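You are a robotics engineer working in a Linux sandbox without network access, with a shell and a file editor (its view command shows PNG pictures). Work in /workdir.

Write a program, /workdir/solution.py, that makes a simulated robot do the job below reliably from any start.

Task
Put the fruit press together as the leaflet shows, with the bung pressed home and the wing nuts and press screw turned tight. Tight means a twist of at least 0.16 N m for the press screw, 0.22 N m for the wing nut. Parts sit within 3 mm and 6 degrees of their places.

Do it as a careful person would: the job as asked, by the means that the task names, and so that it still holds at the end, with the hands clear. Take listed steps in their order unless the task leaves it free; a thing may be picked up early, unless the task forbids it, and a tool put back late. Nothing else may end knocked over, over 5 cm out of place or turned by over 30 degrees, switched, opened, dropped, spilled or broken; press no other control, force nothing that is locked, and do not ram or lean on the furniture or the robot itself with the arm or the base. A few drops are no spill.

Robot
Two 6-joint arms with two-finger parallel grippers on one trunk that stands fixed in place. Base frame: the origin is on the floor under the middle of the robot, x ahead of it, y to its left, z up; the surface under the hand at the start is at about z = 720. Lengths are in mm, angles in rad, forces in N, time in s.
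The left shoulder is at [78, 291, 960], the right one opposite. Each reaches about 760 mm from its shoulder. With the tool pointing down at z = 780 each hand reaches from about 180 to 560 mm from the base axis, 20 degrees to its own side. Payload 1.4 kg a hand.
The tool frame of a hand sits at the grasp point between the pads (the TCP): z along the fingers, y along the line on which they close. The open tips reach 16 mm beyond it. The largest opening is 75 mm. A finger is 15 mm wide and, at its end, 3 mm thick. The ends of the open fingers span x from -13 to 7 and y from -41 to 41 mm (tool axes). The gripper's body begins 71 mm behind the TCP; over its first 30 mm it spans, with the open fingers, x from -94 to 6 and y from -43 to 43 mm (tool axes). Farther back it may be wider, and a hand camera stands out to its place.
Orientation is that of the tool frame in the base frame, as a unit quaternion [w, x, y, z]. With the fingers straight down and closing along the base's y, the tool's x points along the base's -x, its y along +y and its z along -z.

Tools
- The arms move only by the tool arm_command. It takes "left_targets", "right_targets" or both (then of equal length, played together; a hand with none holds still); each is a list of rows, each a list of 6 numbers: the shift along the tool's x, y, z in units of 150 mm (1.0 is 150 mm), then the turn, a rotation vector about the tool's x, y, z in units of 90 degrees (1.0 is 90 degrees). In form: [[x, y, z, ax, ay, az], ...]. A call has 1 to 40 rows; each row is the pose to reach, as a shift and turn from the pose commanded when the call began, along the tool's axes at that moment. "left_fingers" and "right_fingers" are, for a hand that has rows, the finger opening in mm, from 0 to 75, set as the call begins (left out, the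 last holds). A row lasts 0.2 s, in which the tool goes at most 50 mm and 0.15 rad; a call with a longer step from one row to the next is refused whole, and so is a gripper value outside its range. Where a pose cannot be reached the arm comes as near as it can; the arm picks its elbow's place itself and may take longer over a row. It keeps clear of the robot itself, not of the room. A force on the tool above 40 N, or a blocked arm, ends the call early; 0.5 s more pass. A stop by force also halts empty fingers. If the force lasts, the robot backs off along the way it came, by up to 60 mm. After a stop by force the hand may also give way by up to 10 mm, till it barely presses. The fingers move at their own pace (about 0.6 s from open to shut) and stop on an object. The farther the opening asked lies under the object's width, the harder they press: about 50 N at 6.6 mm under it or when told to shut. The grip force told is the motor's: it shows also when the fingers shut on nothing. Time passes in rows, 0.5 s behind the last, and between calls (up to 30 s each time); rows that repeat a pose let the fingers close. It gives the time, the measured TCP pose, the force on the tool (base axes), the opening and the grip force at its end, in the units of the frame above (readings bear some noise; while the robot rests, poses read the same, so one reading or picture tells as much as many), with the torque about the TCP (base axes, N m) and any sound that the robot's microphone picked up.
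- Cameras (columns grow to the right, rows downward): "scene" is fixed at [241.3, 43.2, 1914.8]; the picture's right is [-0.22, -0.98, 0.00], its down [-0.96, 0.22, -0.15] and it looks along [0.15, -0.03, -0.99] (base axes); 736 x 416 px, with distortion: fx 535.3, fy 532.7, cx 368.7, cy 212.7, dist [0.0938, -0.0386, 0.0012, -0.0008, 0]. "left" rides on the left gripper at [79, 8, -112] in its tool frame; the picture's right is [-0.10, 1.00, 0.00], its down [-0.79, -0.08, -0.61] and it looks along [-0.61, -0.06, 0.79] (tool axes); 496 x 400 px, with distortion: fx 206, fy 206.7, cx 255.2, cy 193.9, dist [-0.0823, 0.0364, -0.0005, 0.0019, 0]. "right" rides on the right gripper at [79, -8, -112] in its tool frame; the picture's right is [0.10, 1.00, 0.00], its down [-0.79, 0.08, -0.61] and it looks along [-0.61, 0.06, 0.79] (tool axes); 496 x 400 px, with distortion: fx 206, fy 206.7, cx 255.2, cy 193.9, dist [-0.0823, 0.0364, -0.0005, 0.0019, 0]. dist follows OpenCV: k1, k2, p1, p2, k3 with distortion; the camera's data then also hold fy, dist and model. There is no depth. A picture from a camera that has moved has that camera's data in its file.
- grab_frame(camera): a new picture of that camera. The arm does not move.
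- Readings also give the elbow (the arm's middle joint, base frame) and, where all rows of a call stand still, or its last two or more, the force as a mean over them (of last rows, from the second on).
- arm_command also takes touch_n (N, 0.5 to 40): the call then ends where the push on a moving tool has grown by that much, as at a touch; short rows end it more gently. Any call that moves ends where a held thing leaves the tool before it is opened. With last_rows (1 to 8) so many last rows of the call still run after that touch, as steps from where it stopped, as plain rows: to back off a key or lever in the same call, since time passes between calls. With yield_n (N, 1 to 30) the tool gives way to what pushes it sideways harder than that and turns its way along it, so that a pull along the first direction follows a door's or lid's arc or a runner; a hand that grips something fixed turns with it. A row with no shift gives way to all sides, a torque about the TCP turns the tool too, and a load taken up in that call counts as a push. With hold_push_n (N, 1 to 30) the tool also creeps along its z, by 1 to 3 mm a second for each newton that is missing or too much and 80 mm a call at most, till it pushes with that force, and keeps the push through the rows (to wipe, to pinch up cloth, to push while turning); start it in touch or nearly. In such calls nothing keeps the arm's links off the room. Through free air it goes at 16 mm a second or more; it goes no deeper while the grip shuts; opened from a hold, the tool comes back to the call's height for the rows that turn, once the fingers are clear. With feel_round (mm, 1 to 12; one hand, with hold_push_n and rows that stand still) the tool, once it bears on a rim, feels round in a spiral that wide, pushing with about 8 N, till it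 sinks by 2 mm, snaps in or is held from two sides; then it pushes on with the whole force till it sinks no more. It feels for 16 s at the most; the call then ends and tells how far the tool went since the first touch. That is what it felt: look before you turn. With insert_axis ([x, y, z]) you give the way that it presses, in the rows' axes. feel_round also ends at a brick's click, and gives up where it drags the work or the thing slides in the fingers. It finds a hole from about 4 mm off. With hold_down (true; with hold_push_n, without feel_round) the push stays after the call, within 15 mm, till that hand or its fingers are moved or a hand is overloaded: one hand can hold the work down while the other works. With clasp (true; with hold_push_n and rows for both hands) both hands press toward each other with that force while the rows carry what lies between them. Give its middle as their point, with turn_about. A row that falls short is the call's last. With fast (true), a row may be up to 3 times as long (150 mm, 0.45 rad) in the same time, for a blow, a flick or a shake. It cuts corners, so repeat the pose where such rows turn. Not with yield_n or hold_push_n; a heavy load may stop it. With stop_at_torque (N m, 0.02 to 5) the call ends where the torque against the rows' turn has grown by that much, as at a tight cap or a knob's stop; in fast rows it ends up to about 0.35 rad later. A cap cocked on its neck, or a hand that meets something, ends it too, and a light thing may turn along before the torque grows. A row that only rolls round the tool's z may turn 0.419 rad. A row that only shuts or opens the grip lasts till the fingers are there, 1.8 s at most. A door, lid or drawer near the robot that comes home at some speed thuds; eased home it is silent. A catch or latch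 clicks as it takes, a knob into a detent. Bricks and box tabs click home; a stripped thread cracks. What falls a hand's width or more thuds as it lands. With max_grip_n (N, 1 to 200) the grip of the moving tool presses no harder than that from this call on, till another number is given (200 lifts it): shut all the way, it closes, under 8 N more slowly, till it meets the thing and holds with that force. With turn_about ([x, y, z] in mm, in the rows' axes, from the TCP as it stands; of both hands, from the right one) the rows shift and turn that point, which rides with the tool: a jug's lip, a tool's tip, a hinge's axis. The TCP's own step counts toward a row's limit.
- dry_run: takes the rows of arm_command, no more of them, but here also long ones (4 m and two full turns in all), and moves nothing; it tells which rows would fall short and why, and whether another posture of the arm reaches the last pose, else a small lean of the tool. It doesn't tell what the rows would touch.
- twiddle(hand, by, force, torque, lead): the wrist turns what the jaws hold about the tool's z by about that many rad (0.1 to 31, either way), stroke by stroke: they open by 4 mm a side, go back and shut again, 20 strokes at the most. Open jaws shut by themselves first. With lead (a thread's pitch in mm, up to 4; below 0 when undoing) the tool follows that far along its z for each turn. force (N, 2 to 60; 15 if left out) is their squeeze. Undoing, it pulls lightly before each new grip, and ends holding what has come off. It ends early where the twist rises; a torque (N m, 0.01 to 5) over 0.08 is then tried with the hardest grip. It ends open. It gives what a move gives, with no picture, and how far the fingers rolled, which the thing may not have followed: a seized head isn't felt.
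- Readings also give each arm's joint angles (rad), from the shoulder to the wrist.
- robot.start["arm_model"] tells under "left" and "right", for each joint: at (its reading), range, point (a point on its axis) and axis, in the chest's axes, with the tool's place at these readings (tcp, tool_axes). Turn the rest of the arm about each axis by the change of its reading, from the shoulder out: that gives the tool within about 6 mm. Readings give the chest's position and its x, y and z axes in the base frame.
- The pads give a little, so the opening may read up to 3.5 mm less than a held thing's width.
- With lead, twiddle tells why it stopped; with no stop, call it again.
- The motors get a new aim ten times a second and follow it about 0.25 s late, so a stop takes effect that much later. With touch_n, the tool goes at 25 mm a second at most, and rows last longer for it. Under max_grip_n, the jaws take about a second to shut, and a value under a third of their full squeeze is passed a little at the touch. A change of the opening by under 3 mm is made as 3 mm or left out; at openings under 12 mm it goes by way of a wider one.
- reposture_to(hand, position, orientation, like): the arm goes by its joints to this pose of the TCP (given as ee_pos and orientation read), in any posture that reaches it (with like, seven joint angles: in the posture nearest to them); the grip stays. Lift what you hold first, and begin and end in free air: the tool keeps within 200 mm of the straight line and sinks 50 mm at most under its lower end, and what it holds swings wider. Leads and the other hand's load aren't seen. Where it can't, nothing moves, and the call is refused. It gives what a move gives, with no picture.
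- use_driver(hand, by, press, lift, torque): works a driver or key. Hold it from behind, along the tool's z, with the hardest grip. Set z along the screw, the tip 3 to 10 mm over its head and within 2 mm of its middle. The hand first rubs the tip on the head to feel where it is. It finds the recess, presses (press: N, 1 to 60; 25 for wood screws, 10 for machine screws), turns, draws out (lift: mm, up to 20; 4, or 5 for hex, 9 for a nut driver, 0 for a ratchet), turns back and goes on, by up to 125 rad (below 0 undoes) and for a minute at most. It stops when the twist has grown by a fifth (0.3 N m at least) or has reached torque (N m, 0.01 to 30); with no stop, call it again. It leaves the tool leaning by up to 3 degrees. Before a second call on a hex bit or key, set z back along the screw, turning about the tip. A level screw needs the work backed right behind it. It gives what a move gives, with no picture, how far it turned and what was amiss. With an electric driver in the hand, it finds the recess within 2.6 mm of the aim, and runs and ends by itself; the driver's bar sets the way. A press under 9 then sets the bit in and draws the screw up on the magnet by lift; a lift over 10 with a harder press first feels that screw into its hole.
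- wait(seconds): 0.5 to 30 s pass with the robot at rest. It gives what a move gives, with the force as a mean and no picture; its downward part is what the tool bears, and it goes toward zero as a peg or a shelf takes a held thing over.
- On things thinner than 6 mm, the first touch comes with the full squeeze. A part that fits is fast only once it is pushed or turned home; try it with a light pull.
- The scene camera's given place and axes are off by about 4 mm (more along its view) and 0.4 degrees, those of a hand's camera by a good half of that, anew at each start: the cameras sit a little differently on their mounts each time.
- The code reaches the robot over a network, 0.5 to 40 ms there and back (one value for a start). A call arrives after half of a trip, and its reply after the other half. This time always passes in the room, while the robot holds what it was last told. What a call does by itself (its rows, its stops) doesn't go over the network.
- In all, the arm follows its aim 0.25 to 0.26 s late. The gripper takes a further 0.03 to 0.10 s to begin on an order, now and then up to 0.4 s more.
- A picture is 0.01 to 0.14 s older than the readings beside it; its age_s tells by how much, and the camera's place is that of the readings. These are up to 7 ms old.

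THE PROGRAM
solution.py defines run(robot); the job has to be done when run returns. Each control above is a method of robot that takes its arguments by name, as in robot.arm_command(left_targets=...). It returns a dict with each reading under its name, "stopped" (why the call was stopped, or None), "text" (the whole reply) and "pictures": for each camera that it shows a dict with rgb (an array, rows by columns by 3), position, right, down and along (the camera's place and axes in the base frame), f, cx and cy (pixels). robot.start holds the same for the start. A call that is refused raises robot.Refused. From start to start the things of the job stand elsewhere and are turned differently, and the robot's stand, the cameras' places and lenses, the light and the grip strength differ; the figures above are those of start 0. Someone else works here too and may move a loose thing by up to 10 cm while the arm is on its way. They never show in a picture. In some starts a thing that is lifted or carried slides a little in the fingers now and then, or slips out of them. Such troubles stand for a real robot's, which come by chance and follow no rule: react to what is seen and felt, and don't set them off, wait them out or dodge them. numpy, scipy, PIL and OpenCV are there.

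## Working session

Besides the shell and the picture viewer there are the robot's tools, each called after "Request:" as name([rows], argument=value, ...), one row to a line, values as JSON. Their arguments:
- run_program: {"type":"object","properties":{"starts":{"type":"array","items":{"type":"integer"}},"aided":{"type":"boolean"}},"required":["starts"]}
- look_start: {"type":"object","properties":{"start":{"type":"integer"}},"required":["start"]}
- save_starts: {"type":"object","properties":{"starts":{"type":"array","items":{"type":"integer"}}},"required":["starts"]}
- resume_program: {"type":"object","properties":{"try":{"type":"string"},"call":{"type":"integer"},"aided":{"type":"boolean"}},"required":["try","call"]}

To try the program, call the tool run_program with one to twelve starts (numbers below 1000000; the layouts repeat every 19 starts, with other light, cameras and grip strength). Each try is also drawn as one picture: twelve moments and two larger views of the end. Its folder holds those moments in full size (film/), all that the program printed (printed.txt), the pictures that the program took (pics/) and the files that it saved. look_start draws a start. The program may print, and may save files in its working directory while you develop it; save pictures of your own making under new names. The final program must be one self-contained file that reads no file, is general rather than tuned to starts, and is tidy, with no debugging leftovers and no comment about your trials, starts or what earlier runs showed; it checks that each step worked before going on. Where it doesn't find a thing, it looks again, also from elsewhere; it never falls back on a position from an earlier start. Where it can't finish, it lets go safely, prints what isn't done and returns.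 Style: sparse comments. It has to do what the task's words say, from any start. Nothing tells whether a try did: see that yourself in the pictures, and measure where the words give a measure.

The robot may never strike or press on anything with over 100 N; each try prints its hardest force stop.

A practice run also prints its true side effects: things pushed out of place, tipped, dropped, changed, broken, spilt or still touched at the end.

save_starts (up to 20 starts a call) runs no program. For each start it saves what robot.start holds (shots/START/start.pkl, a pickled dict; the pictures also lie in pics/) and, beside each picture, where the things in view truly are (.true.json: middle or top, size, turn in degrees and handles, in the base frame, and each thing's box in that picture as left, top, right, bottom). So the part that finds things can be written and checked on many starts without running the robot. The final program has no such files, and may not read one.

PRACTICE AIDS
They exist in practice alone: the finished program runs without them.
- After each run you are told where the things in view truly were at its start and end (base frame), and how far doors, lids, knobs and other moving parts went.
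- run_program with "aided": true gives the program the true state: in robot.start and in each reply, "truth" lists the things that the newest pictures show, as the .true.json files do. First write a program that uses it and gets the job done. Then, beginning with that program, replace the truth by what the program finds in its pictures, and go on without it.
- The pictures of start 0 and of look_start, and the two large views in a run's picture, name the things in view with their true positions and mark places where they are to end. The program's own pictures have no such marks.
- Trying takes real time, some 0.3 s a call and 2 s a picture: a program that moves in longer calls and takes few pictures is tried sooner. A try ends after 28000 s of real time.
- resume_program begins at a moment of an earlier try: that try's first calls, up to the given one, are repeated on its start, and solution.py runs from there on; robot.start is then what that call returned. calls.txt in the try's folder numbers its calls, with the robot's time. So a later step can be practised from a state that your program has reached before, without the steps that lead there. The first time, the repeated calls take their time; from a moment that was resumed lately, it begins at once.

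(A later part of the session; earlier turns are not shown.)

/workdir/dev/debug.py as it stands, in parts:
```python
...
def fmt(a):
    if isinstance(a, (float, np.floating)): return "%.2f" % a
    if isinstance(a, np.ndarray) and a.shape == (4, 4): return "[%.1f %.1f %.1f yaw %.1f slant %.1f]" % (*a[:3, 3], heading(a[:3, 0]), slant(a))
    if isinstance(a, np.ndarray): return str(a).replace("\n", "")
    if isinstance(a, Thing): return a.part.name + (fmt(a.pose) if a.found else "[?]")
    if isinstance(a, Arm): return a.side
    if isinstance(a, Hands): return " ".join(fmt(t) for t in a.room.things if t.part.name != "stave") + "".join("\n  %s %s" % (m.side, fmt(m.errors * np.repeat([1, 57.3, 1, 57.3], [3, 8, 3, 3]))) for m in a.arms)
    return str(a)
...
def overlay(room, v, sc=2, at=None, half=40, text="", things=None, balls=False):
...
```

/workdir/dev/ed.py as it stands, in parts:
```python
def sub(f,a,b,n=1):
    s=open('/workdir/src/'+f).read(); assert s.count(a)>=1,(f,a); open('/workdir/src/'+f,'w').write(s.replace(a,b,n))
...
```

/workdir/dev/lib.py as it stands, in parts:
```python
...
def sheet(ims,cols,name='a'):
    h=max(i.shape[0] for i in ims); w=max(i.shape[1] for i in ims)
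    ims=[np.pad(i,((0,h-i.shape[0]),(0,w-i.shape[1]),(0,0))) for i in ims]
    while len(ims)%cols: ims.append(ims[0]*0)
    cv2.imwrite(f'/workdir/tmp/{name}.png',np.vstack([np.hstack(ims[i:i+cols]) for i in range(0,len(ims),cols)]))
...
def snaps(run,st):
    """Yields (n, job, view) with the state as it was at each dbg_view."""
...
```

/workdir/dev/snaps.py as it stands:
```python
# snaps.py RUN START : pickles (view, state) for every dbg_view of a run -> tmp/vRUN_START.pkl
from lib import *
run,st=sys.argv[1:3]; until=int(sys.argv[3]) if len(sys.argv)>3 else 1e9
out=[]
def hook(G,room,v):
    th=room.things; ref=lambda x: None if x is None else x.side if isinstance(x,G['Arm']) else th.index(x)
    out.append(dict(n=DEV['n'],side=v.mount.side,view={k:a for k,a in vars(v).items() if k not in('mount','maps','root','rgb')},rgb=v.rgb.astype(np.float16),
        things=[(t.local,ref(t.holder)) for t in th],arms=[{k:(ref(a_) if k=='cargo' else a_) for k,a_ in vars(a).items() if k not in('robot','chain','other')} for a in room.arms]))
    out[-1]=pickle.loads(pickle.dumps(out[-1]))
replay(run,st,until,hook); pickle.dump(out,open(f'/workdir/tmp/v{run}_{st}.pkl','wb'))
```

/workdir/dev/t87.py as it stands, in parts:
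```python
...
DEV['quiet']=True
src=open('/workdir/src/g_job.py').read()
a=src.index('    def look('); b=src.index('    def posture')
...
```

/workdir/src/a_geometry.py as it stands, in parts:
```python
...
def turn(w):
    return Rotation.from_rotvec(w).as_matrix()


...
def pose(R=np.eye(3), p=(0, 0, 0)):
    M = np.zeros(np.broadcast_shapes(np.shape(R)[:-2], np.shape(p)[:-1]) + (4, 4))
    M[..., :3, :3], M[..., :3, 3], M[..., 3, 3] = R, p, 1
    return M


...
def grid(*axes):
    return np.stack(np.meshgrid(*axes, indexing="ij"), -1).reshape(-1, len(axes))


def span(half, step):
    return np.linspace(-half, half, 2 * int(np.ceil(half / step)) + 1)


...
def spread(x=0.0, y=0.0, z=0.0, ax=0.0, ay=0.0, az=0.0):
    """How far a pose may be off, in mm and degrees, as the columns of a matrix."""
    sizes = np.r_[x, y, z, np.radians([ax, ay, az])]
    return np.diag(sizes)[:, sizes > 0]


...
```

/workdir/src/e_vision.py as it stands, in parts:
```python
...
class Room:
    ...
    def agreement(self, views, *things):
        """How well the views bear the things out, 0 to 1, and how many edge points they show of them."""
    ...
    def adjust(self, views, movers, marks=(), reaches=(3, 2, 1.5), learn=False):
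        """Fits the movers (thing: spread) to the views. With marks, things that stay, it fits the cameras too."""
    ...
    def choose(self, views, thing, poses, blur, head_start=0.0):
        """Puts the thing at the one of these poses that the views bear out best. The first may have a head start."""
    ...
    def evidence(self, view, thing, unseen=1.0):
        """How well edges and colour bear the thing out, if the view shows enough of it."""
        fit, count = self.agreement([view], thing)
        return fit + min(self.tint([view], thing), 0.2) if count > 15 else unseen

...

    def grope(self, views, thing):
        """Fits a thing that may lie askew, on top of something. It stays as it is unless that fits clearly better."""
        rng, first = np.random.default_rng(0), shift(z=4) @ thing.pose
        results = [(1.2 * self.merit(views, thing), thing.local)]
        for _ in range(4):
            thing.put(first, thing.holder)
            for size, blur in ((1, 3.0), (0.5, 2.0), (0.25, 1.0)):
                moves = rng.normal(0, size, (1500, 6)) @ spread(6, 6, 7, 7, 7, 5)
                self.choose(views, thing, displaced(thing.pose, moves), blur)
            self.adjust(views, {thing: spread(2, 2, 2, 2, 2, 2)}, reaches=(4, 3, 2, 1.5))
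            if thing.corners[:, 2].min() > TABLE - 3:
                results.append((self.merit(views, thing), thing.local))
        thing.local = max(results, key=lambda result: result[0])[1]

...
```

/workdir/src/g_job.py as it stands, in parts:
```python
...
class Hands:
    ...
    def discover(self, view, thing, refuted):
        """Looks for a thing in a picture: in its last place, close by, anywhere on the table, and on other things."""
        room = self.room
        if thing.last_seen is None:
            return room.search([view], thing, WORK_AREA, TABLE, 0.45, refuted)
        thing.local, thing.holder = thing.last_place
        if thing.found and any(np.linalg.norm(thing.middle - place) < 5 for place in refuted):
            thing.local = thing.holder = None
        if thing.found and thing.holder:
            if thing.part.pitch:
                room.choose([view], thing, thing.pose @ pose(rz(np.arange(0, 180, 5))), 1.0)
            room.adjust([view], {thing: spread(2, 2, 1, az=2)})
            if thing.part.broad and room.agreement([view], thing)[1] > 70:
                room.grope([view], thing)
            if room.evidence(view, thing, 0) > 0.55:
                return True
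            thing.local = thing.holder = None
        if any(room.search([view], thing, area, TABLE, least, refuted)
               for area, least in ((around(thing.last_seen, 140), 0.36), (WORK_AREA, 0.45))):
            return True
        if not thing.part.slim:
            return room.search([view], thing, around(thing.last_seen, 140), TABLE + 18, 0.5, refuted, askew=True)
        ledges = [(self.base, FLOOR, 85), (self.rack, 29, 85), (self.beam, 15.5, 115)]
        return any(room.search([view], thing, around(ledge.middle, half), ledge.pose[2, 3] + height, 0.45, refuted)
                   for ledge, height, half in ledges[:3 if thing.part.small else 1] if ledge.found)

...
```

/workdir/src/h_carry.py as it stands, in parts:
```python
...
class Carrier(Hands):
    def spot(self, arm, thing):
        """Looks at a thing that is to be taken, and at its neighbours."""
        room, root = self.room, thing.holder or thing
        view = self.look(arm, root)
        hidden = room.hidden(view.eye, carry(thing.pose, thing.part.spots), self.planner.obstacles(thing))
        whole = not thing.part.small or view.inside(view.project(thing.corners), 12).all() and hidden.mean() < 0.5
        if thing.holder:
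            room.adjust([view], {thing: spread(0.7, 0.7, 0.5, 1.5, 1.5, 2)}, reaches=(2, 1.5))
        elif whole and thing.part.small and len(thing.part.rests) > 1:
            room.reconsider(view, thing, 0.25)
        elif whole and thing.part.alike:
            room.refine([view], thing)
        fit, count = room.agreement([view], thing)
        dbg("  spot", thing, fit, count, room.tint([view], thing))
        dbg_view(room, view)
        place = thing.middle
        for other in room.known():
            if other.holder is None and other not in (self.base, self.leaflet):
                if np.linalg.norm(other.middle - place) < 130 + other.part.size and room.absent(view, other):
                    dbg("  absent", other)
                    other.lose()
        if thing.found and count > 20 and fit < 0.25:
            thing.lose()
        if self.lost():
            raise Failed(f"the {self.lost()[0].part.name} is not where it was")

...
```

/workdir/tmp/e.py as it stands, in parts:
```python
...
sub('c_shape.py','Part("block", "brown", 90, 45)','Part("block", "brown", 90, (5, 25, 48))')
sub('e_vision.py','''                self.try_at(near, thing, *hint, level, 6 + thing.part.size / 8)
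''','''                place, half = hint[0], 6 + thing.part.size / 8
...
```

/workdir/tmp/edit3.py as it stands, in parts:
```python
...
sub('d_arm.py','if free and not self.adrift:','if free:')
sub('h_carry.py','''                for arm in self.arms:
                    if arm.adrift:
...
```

```bash
cd /workdir; for s in 1 7 10 13; do echo "== $s"; grep "DROPPED\|FAILED\|TRACE\|FIND stave\[[0-9]\|RAKE\|MAKE\|STOPPED\|SAVE\|CRASH\|absent" runs/078_start$s/log.txt | grep -v "FAILED dropped" | cut -d' ' -f1,3- | cut -c1-100 | awk '{k=$2 $3 $4; if(k!=p) print; p=k}' | head -42; done
```

```text
== 1
48/16 SAVE 0 cage
57/18 DROPPED 0 stave[605.8 -222.0 854.1 yaw -1.2 slant 0.1]
62/20 FIND stave[631.7 -203.3 725.1 yaw 49.0 slant 90.0]
82/24 FIND stave[404.9 -329.4 725.0 yaw 141.9 slant 90.0]
126/32 SAVE 1 stave
135/34 DROPPED 1 stave[575.9 -153.4 854.3 yaw 15.0 slant 0.3]
142/38 FIND stave[518.2 -175.0 725.1 yaw 7.5 slant 90.0]
142/38 MAKE WAY bung[608.3 -140.1 729.2 yaw -74.4 slant 90.0]
144/39 FAILED the bung is not where it was 
213/52 SAVE 2 stave
223/54 DROPPED 2 stave[452.8 -72.0 857.7 yaw 45.3 slant 0.3]
255/69 TRACE stave[442.6 -205.8 739.8 yaw 69.3 slant 74.6]
284/74 SAVE 3 stave
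293/76 DROPPED 0 stave[572.4 -338.5 851.3 yaw -0.7 slant 0.4]
300/80 FIND stave[583.4 -500.9 725.0 yaw 92.4 slant 90.0]
321/84 FIND stave[337.3 -297.2 725.0 yaw 67.4 slant 90.0]
367/92 SAVE 4 stave
391/97 SAVE 5 stave
412/102 SAVE 6 stave
435/107 SAVE 7 stave
459/112 SAVE 8 stave
480/117 SAVE 9 stave
507/123 SAVE 10 stave
556/133 SAVE 11 stave
600/143 SAVE 12 stave
== 7
53/16 SAVE 0 cage
64/18 DROPPED 2 stave[534.7 98.4 855.9 yaw 45.5 slant 0.3]
76/24 FIND stave[572.5 178.5 725.1 yaw 160.4 slant 90.0]
95/28 FIND stave[449.2 306.0 725.0 yaw 6.5 slant 90.0]
136/36 SAVE 1 stave
147/38 DROPPED 0 stave[586.3 -193.2 854.1 yaw -1.0 slant 1.0]
178/53 TRACE stave[?]
203/58 SAVE 2 stave
214/60 DROPPED 1 stave[585.7 -96.7 849.6 yaw 15.2 slant 0.9]
219/62 FIND stave[547.3 -72.2 725.1 yaw 0.9 slant 90.0]
249/77 TRACE stave[?]
294/85 SAVE 3 stave
305/87 DROPPED 2 stave[438.0 60.0 851.4 yaw 15.4 slant 0.1]
312/91 FIND stave[373.5 -135.9 725.0 yaw 91.0 slant 90.0]
346/104 TRACE stave[?]
373/109 SAVE 4 stave
397/114 SAVE 5 stave
418/119 SAVE 6 stave
445/124 SAVE 7 stave
468/129 SAVE 8 stave
472/131 FAILED the stave is not where it was 
516/151 TRACE stave[?]
543/156 SAVE 9 stave
585/166 SAVE 10 stave
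585/166 FAILED a stave was not found 
623/183 TRACE stave[495.3 -194.3 760.6 yaw 88.4 slant 90.3]
623/183 TRACE stave[?]
639/185 FAILED the stave was missed 
669/199 TRACE stave[?]
684/201 FAILED the stave was missed 
717/216 TRACE stave[?]
733/218 FAILED the stave was missed 
781/239 TRACE stave[?]
796/241 FAILED the stave was missed 
817/251 FIND stave[371.0 65.4 756.2 yaw 48.0 slant 90.0]
833/253 FAILED the stave was missed 
870/257 STOPPED None ["row 8 (row 8: the arm would meet the robot's body; short by 7.0 mm and 0.0 ra
874/257 FAILED the arm was stopped 
878/258   absent stave[309.9 -97.6 730.0 yaw 88.1 slant 90.0]
878/258   absent stave[371.0 65.4 756.2 yaw 48.0 slant 90.0]
878/258 FAILED the stave is not where it was 
921/278 TRACE stave[?]
== 10
55/16 SAVE 0 cage
65/18 DROPPED 1 stave[565.9 -25.6 855.3 yaw 45.3 slant 0.2]
71/21 FIND stave[567.1 -23.8 720.1 yaw 42.1 slant 0.0]
124/31 SAVE 1 stave
134/33 DROPPED 2 stave[453.0 14.5 860.6 yaw 45.7 slant 0.7]
170/49 TRACE stave[458.4 14.8 823.9 yaw -15.3 slant 90.6]
180/51 FAILED the stave was missed 
183/52   absent stave[458.2 16.0 823.9 yaw -15.2 slant 90.6]
183/52 FAILED the stave is not where it was 
225/70 TRACE stave[?]
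249/75 SAVE 2 stave
258/77 DROPPED 0 stave[596.1 -248.9 854.5 yaw 0.9 slant 0.3]
314/99 TRACE stave[?]
314/99 TRACE stave[596.8 -247.4 752.3 yaw 178.6 slant 37.7]
333/103 FIND stave[243.7 29.4 730.0 yaw 70.8 slant 90.0]
367/109 SAVE 3 stave
377/111 DROPPED 1 stave[480.3 -136.0 854.1 yaw 15.1 slant 0.2]
432/134 TRACE stave[481.5 -136.3 749.7 yaw -168.5 slant 0.4]
432/134 TRACE stave[?]
463/139 SAVE 4 stave
489/144 SAVE 5 stave
491/145 FAILED the stave is not where it was 
512/156 FIND stave[496.0 -132.3 724.1 yaw -0.5 slant 0.0]
536/165 TRACE stave[524.4 98.6 755.3 yaw -30.6 slant 83.9]
560/170 SAVE 6 stave
564/172 FAILED the stave is not where it was 
588/183 FIND stave[497.6 -131.1 723.8 yaw -0.7 slant 0.1]
616/188 SAVE 7 stave
638/193 SAVE 8 stave
663/198 SAVE 9 stave
715/208 SAVE 10 stave
715/208 FAILED no way to take the stave 
758/227 TRACE stave[?]
802/237 SAVE 11 stave
802/237 FAILED a stave was not found 
847/256 TRACE stave[?]
847/256 FAILED a stave was not found 
894/276 TRACE stave[?]
894/276 FAILED a stave was not found 
939/295 TRACE stave[?]
939/295 FAILED a stave was not found 
984/314 TRACE stave[524.5 96.9 743.3 yaw -141.7 slant 68.6]
== 13
51/16 SAVE 0 cage
63/18 DROPPED 1 stave[535.2 77.7 857.3 yaw 44.8 slant 0.3]
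118/41 TRACE stave[576.9 14.5 724.7 yaw -63.7 slant 68.9]
147/46 SAVE 1 stave
158/48 DROPPED 2 stave[461.0 65.9 854.7 yaw 45.0 slant 0.3]
164/50 FIND stave[339.9 168.0 725.0 yaw 79.7 slant 90.0]
190/55 SAVE 2 stave
201/57 DROPPED 0 stave[525.7 -99.7 854.8 yaw -0.6 slant 0.3]
252/79 TRACE stave[525.9 -103.9 750.6 yaw -1.7 slant 1.1]
252/79 RAKE [518.9 -40.9 721.0 yaw 15.0 slant 0.0] [100.46  26.92   0.  ]
289/88 FIND stave[646.6 -49.0 725.2 yaw 106.8 slant 90.0]
289/88 MAKE WAY press ram[571.1 224.1 719.8 yaw -1.1 slant 0.0]
300/90 FAILED the press ram was missed 
327/95 SAVE 3 stave
337/97 DROPPED 1 stave[470.7 -7.7 850.5 yaw 15.1 slant 0.0]
344/101 FIND stave[248.2 -3.1 725.0 yaw -10.2 slant 90.0]
378/106 SAVE 4 stave
405/111 SAVE 5 stave
433/116 SAVE 6 stave
458/121 SAVE 7 stave
484/126 SAVE 8 stave
508/131 SAVE 9 stave
531/136 SAVE 10 stave
531/136 MAKE WAY press ram[568.7 220.7 719.8 yaw -1.1 slant 0.0]
545/138 FAILED the press ram was missed 
546/138 MAKE WAY press ram[570.6 224.3 719.8 yaw -1.1 slant 0.0]
548/139 FAILED the press ram is not where it was 
559/146 FAILED the stave lies otherwise 
560/146 FAILED no way to take the stave 
564/148 FIND stave[646.1 -49.7 725.5 yaw 106.4 slant 90.0]
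569/150 FAILED the stave lies otherwise 
570/150 FAILED no way to take the stave 
574/152 FIND stave[646.2 -49.9 725.8 yaw 106.7 slant 90.0]
650/165 SAVE 11 stave
705/176 SAVE 12 stave
```

```bash
cd /workdir && grep -a " spot\|absent\|FAILED\|camera" runs/078_start7/log.txt | grep -a "^4[67][0-9]/" | cut -c1-170; grep -a " spot\|absent\|FAILED\|camera" runs/078_start10/log.txt | grep -a "^\(49[01]\|56[2-4]\)/" | cut -c1-170; cd dev; python3 - <<'E'
from lib import *
f=lambda st,n: cv2.resize(cv2.imread('/workdir/runs/078_start%d/o%03d.jpg'%(st,n)),None,fx=.45,fy=.45,interpolation=cv2.INTER_AREA)
sheet([f(7,130),f(7,131),f(7,132),f(10,145),f(10,171),f(10,172)],3)
E
```

```text
467/129 894   camera [ 0.02 -0.74 -2.15] [-0.16  0.16  0.08] 178.86 309.33 basket cage[493.8 61.7 746.2 yaw 90.2 slant 0.0]
470/130 900   camera [-0.32 -0.19  0.6 ] [-0.22  0.06  0.09] 285.15 312.38 rack[533.6 -189.9 720.4 yaw 0.5 slant 0.0]
470/130 900   spot stave[533.4 -168.9 724.3 yaw 0.6 slant 0.0] 0.61 31 0.39
472/131 902   camera [-1.03  0.45 -0.74] [-0.43  0.12  0.25] 239.95 267.74 rack[538.6 -191.6 720.5 yaw 0.3 slant 0.0]
472/131 902   spot stave[538.5 -170.6 724.5 yaw 0.5 slant 0.3] 0.07 25 0.31
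472/131 902 FAILED the stave is not where it was 
478/135 911   camera [-0.38 -0.71 -2.28] [0.19 0.19 0.07] 228.05 255.67 rack[540.0 -194.4 720.6 yaw 0.0 slant 0.0]
491/145 1087   camera [ 0.71 -0.91 -0.63] [-0.06  0.03  0.11] 274.90 250.74 rack[540.4 -198.4 720.4 yaw 0.0 slant 0.0]
491/145 1087   spot stave[496.4 -135.5 724.4 yaw -0.1 slant 0.0] 0.12 39 0.59
491/145 1087 FAILED the stave is not where it was 
562/171 1254   camera [ 0.85 -1.   -0.83] [-0.13  0.01  0.14] 290.04 319.04 rack[545.7 -196.4 720.5 yaw 0.2 slant 0.0]
562/171 1254   spot stave[501.1 -132.7 724.1 yaw -0.9 slant 0.2] 0.63 26 0.56
564/172 1256   camera [ 0.41 -1.85 -1.03] [-0.18  0.13  0.02] 240.73 273.16 rack[540.1 -196.2 720.5 yaw 0.1 slant 0.0]
564/172 1256   spot stave[495.5 -132.5 724.0 yaw -1.0 slant 0.1] 0.16 45 0.70
564/172 1256 FAILED the stave is not where it was 
```

View /workdir/tmp/a.png

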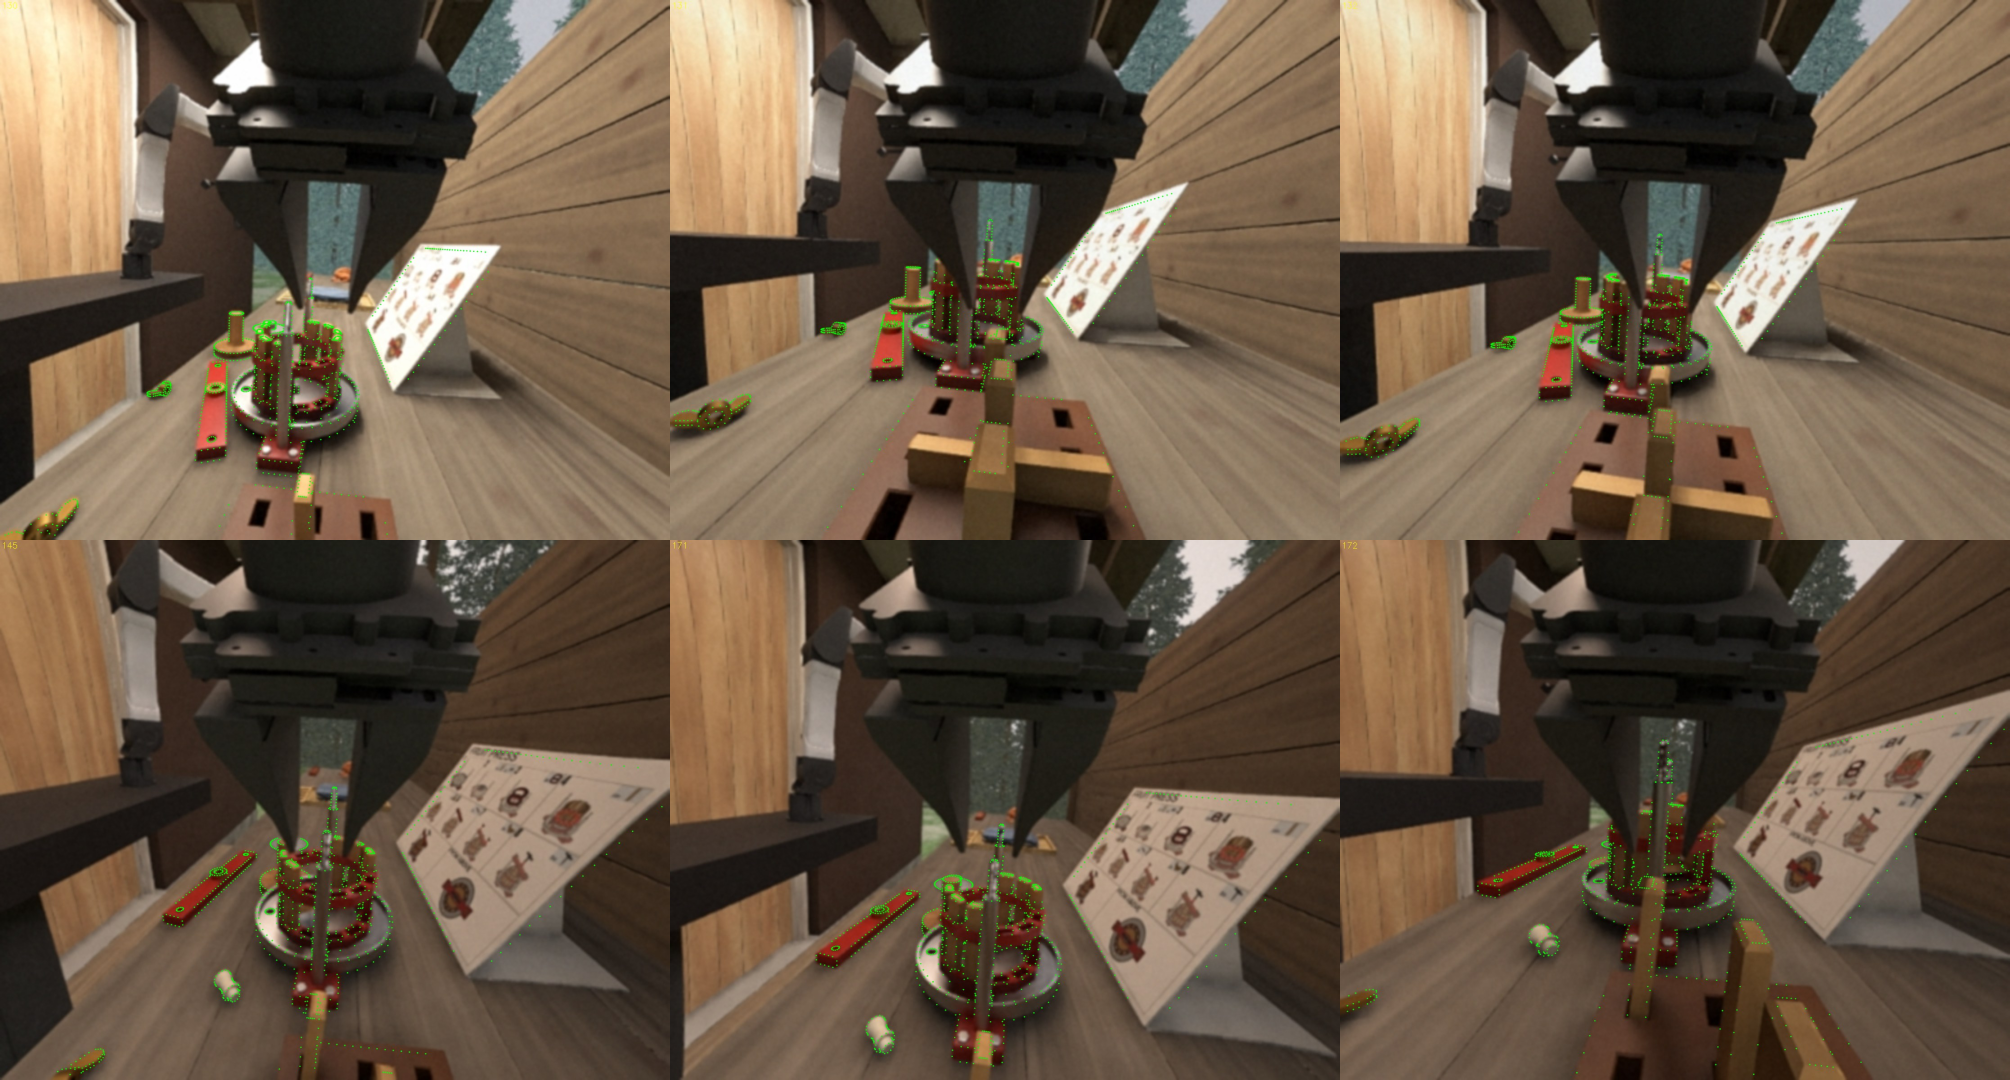

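```bash
cd /workdir && (cd dev; timeout 500 python3 snaps.py 78 7 480 >/dev/null 2>&1 & timeout 500 python3 snaps.py 78 10 570 >/dev/null 2>&1; wait) ; cat > /tmp/edit6.py <<'E'
from ed import *
sub('e_vision.py','''    def grope(self, views, thing):''','''    def tip(self, view, thing):
        """Fits a thing that stands in a pocket, and may lean there."""
        leans = turn(np.radians(grid(span(6, 0.6), span(6, 0.6), [0])))
        self.choose([view], thing, thing.pose @ pose(leans), 1.0)
        self.adjust([view], {thing: spread(0.7, 0.7, 0.5, 1.5, 1.5, 2)}, reaches=(2, 1.5))

    def grope(self, views, thing):''')
sub('h_carry.py','''            room.adjust([view], {thing: spread(0.7, 0.7, 0.5, 1.5, 1.5, 2)}, reaches=(2, 1.5))
''','''            room.adjust([view], {thing: spread(0.7, 0.7, 0.5, 1.5, 1.5, 2)}, reaches=(2, 1.5))
            if thing.holder is self.rack and room.agreement([view], thing)[0] < 0.25:
                room.tip(view, thing)
''')
sub('g_job.py','''                room.grope([view], thing)
''','''                room.grope([view], thing)
            if thing.holder is self.rack and room.evidence(view, thing) < 0.55:
                room.tip(view, thing)
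''')
E
PYTHONPATH=dev python3 /tmp/edit6.py; ls -la tmp/v78*
```

```text
-rw-r--r-- 1 agent agent 203941801 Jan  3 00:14 tmp/v78_10.pkl
-rw-r--r-- 1 agent agent 153592317 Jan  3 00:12 tmp/v78_7.pkl
```

```bash
cd /workdir/dev && cat > t117.py <<'E'
from lib import *
ims=[]
for st,n0,xy in ((7,131,(539,-171)),(10,145,(496,-135)),(10,172,(496,-132))):
    for n,h,v in snaps(78,st):
        if n==n0:
            s=min((s for s in h.staves if s.found),key=lambda s:np.linalg.norm(s.pose[:2,3]-xy)); f0=h.room.agreement([v],s)
            h.room.tip(v,s); print(st,n,f0,fmt(s),s.middle,h.room.agreement([v],s))
            ims.append(overlay(h.room,v,4,at=s.middle,half=70,things=[s],text=n)); break
sheet(ims,3)
E
python3 t117.py; grep -a " gap \|MAKE\|plan stave" ../runs/078_start7/log.txt | grep -a "^6[23][0-9]/" | cut -c1-170
```

```text
7 131 (np.float64(0.07149738970089889), 25) stave[538.5 -170.5 724.6 yaw 0.4 slant 3.0] [ 535.97 -170.36  773.51] (np.float64(0.6570989826719564), 28)
10 145 (np.float64(0.11839002178254739), 39) stave[495.9 -135.4 724.5 yaw -0.0 slant 3.2] [ 498.07 -133.78  773.41] (np.float64(0.6983614039704124), 41)
10 172 (np.float64(0.13779726479263207), 45) stave[495.2 -132.5 724.1 yaw -1.3 slant 3.1] [ 497.89 -132.4   773.05] (np.float64(0.7125504652915744), 45)
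623/183 1233 plan stave 2.66 carries 1 right tilts (hd -0 tilt 10) (hd 0 tilt 10) width 11.46 to [311.0 -86.9 730.0 yaw 88.4 slant 90.0]
638/185 1278   gap 0.00 11.46 [ -1.59   1.41 -15.52]
```

View /workdir/tmp/a.png

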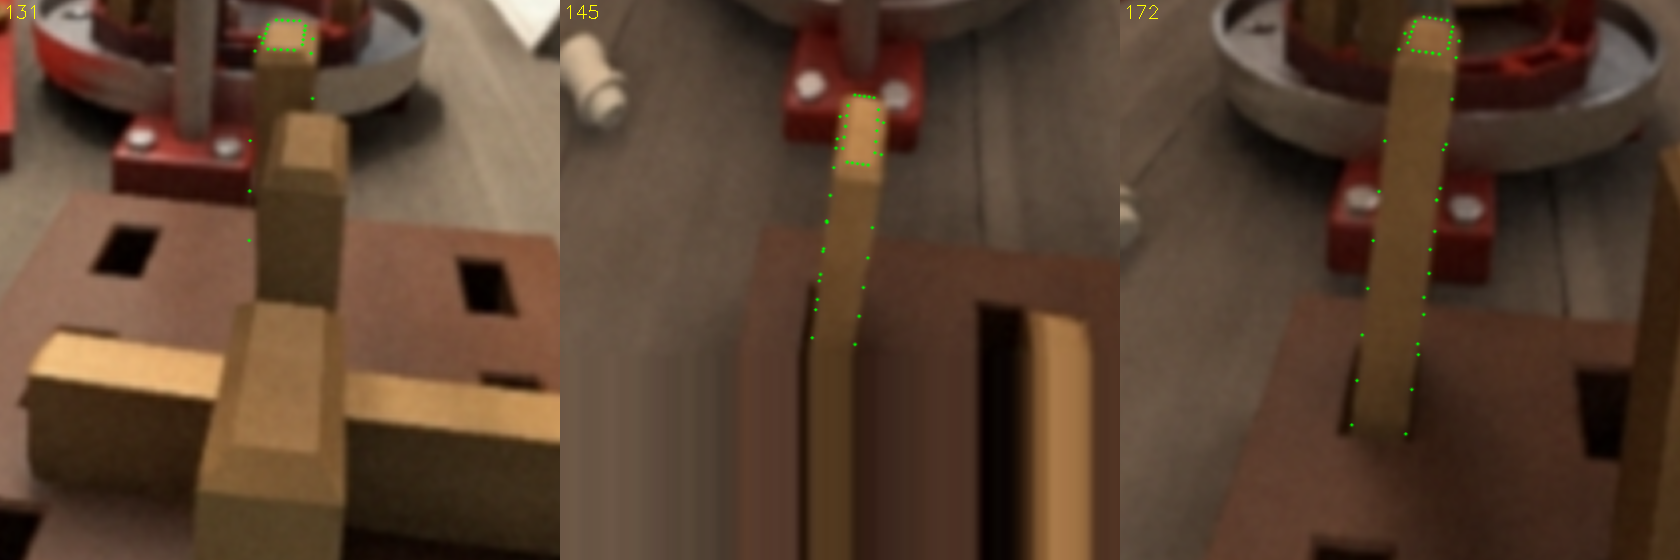

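```bash
cd /workdir && cat build.sh && ./build.sh final && python3 dev/lint.py; wc -l solution.py; grep -n "dbg\|open(\|pickle\|truth" solution.py | head
```

```text
#!/bin/bash
# ./build.sh final | ./build.sh EXPERIMENT
cd /workdir
if [ "$1" = final ]; then cat src/*.py | grep -v '^ *dbg' > solution.py; else cat src/*.py dev/debug.py exp/$1.py > solution.py; fi
python3 -m py_compile solution.py && wc -l solution.py
2766 solution.py
unused upright_hand ['arm']
unused camera ['q']
unused follow ['aim']
once: ['run']
attrs never read: []
consts unused: []
longest lines: [125, 124, 124, 124, 123, 123, 122, 122, 122, 122, 121, 121, 121, 120, 120, 120, 120, 120, 120, 120]
comments: ['# Angles for each N m of load: the friction that it adds, and by how much the motors overbear it.', '# Brightness, red to green and green to blue, as logarithms against the table: middle and spread.', '# A nut that has rolled onto one wing is gripped as if it lay level.', '# Where on the pads a part is taken (tool x and z), and what that costs.', "# Tool place, heading and tilt of the left hand's first looks; the right hand's are their mirror image.", '# A fallen stave that no hand gets at waits till the rack is out of the way.']
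2766 solution.py
```

```bash
cd /workdir; ls runs | tail -20
```

```text
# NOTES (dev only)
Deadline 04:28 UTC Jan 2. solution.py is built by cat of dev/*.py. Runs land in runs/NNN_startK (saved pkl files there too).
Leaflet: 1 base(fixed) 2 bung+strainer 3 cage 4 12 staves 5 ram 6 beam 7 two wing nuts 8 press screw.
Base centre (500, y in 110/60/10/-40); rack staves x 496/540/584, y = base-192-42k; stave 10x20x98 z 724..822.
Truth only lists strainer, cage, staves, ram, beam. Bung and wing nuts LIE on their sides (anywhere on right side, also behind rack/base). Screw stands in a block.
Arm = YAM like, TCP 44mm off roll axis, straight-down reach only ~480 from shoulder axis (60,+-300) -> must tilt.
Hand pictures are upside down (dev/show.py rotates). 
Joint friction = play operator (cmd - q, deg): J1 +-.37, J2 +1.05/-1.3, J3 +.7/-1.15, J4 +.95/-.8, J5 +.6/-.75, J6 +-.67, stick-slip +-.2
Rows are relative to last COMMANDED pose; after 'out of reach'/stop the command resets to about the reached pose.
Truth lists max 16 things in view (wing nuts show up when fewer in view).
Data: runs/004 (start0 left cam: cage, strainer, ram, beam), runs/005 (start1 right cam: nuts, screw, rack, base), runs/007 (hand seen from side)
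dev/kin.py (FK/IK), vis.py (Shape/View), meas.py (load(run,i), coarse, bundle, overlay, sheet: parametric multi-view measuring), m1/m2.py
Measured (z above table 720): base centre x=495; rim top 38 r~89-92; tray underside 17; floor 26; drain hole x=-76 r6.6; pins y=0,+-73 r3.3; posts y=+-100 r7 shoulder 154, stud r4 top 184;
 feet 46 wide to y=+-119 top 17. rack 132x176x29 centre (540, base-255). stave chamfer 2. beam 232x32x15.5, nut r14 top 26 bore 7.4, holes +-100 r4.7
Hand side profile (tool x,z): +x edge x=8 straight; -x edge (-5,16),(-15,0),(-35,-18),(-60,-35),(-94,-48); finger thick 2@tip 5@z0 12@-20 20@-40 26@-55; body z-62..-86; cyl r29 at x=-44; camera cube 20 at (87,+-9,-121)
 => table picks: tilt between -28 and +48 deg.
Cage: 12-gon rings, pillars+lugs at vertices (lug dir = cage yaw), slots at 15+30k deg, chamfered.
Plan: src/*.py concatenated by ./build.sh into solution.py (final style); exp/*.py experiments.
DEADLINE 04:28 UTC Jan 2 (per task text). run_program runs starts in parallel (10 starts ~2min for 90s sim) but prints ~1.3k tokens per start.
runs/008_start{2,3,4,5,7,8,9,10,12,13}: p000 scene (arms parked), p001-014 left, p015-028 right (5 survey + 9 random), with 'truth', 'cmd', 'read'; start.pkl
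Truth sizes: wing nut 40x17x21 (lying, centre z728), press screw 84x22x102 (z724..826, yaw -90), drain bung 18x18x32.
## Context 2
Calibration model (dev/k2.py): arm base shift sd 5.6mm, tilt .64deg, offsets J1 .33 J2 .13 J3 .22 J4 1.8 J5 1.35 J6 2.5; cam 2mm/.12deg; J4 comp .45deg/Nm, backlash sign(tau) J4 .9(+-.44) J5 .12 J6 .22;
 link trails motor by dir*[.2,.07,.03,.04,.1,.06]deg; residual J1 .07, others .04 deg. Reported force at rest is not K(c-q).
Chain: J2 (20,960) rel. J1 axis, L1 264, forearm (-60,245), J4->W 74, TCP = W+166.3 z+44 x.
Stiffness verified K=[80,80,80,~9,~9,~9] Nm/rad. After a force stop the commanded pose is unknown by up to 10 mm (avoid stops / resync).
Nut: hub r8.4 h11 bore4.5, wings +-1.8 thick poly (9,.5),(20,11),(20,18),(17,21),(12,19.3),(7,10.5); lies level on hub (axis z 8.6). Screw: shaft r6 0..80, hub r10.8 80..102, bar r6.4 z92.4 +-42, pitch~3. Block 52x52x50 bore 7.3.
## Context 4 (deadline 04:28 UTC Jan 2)
071_start77
071_start78
071_start79
072_start80
072_start81
072_start82
072_start83
072_start84
072_start85
074_start80
075_start86
076_start80
077_start1
077_start2
077_start3
077_start6
078_start1
078_start10
078_start13
078_start7
```

```bash
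cd /workdir && grep -n "def upright_hand" -A12 solution.py; grep -n "def camera" -A6 solution.py; grep -n "def follow" -B3 -A12 solution.py; cp solution.py tmp/final_079.py; rm -rf tmp/src_079; cp -r src tmp/src_079
```

```text
2569:def upright_hand(arm, tools):
2570-    return np.maximum(np.degrees(np.arccos(np.clip(-tools[:, 2, 2], -1, 1))) - 45, 0) / 15
2571-
2572-
2573-class Job(Turner):
2574-    def fit_bung(self):
2575-        self.need(self.bung)
2576-        goals = [Stop(pose(rz(yaw), (DRAIN, 0, FLOOR - 7.2)), self.base, 7.2) for yaw in (0, 120, 240)]
2577-        arm, stop, goal = self.bring(self.bung, goals, self.planner.lay_downs(self.bung))
2578-        snapped = self.press(arm, self.enter(arm, stop, goal))
2579-        self.release(arm, stop, snapped)
2580-        if not snapped:
2581-            raise Failed("the bung doesn't snap home")
626:def camera_pose(picture):
627-    axes = np.array([picture["right"], picture["down"], picture["along"]]).T
628-    return pose(Rotation.from_matrix(axes).as_matrix(), picture["position"])
629-
630-
631-class Mount:
632-    """The fixed camera's error of place, learnt from what it sees."""
--
643:    def camera(self, q, errors):
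644-        return displaced(self.given, errors)
645-
646-
647-class Arm:
648-    """An arm with soft joints. Its errors of stand, joints and camera are learnt from its pictures."""
649-
--
707:    def camera(self, q, errors):
708-        return self.stand(errors) @ self.chain.fk(q + self.bend(q, errors)) @ self.lens @ nudge(errors[11:])
709-
710-    def tool(self, q):
711-        return self.correction @ self.stand(self.errors) @ self.chain.fk(q + self.bend(q, self.errors))
712-
713-    def solve(self, goals, exact=True):
--
907:    def camera(self, errors):
908-        return self.correction @ self.mount.camera(self.q, errors)
909-
910-    @property
911-    def eye(self):
912-        return self.pose[:3, 3]
913-
791-        levers = self.chain.jacobian(path, carry(self.chain.fk(path), [point])[:, 0])
792-        return (1e-3 * np.asarray(force)[..., None] * levers[:, :3]).sum(1) / STIFFNESS
793-
794:    def follow(self, path, push=None, free=True, rest=1, **options):
795-        """Goes through joint poses, one a row, leading the joints by their friction, the load and the push."""
796-        path = np.array(path)
797-        strain = self.strain(path, *push) if push else np.zeros_like(path)
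798-        if self.cargo:
799-            strain += self.strain(path, carry(self.cargo.local, self.cargo.part.middle), self.cargo.part.weight * UP)
800-        path, strain = (np.r_[rows, [rows[-1]] * rest] for rows in (path, strain))
801-        before, loads = self.motors, self.chain.loads(path)
802-        aims = path + self.sag + strain - YIELD * loads
803-        leads = self.friction + TRAIL + RUB * np.abs(strain * STIFFNESS - loads)
804-        for aim, lead, step in zip(aims, leads, np.diff(path, axis=0, prepend=[self.q])):
805-            self.way = np.clip(self.way + step / 0.001, -1, 1)
806-            aim += self.way * lead
```

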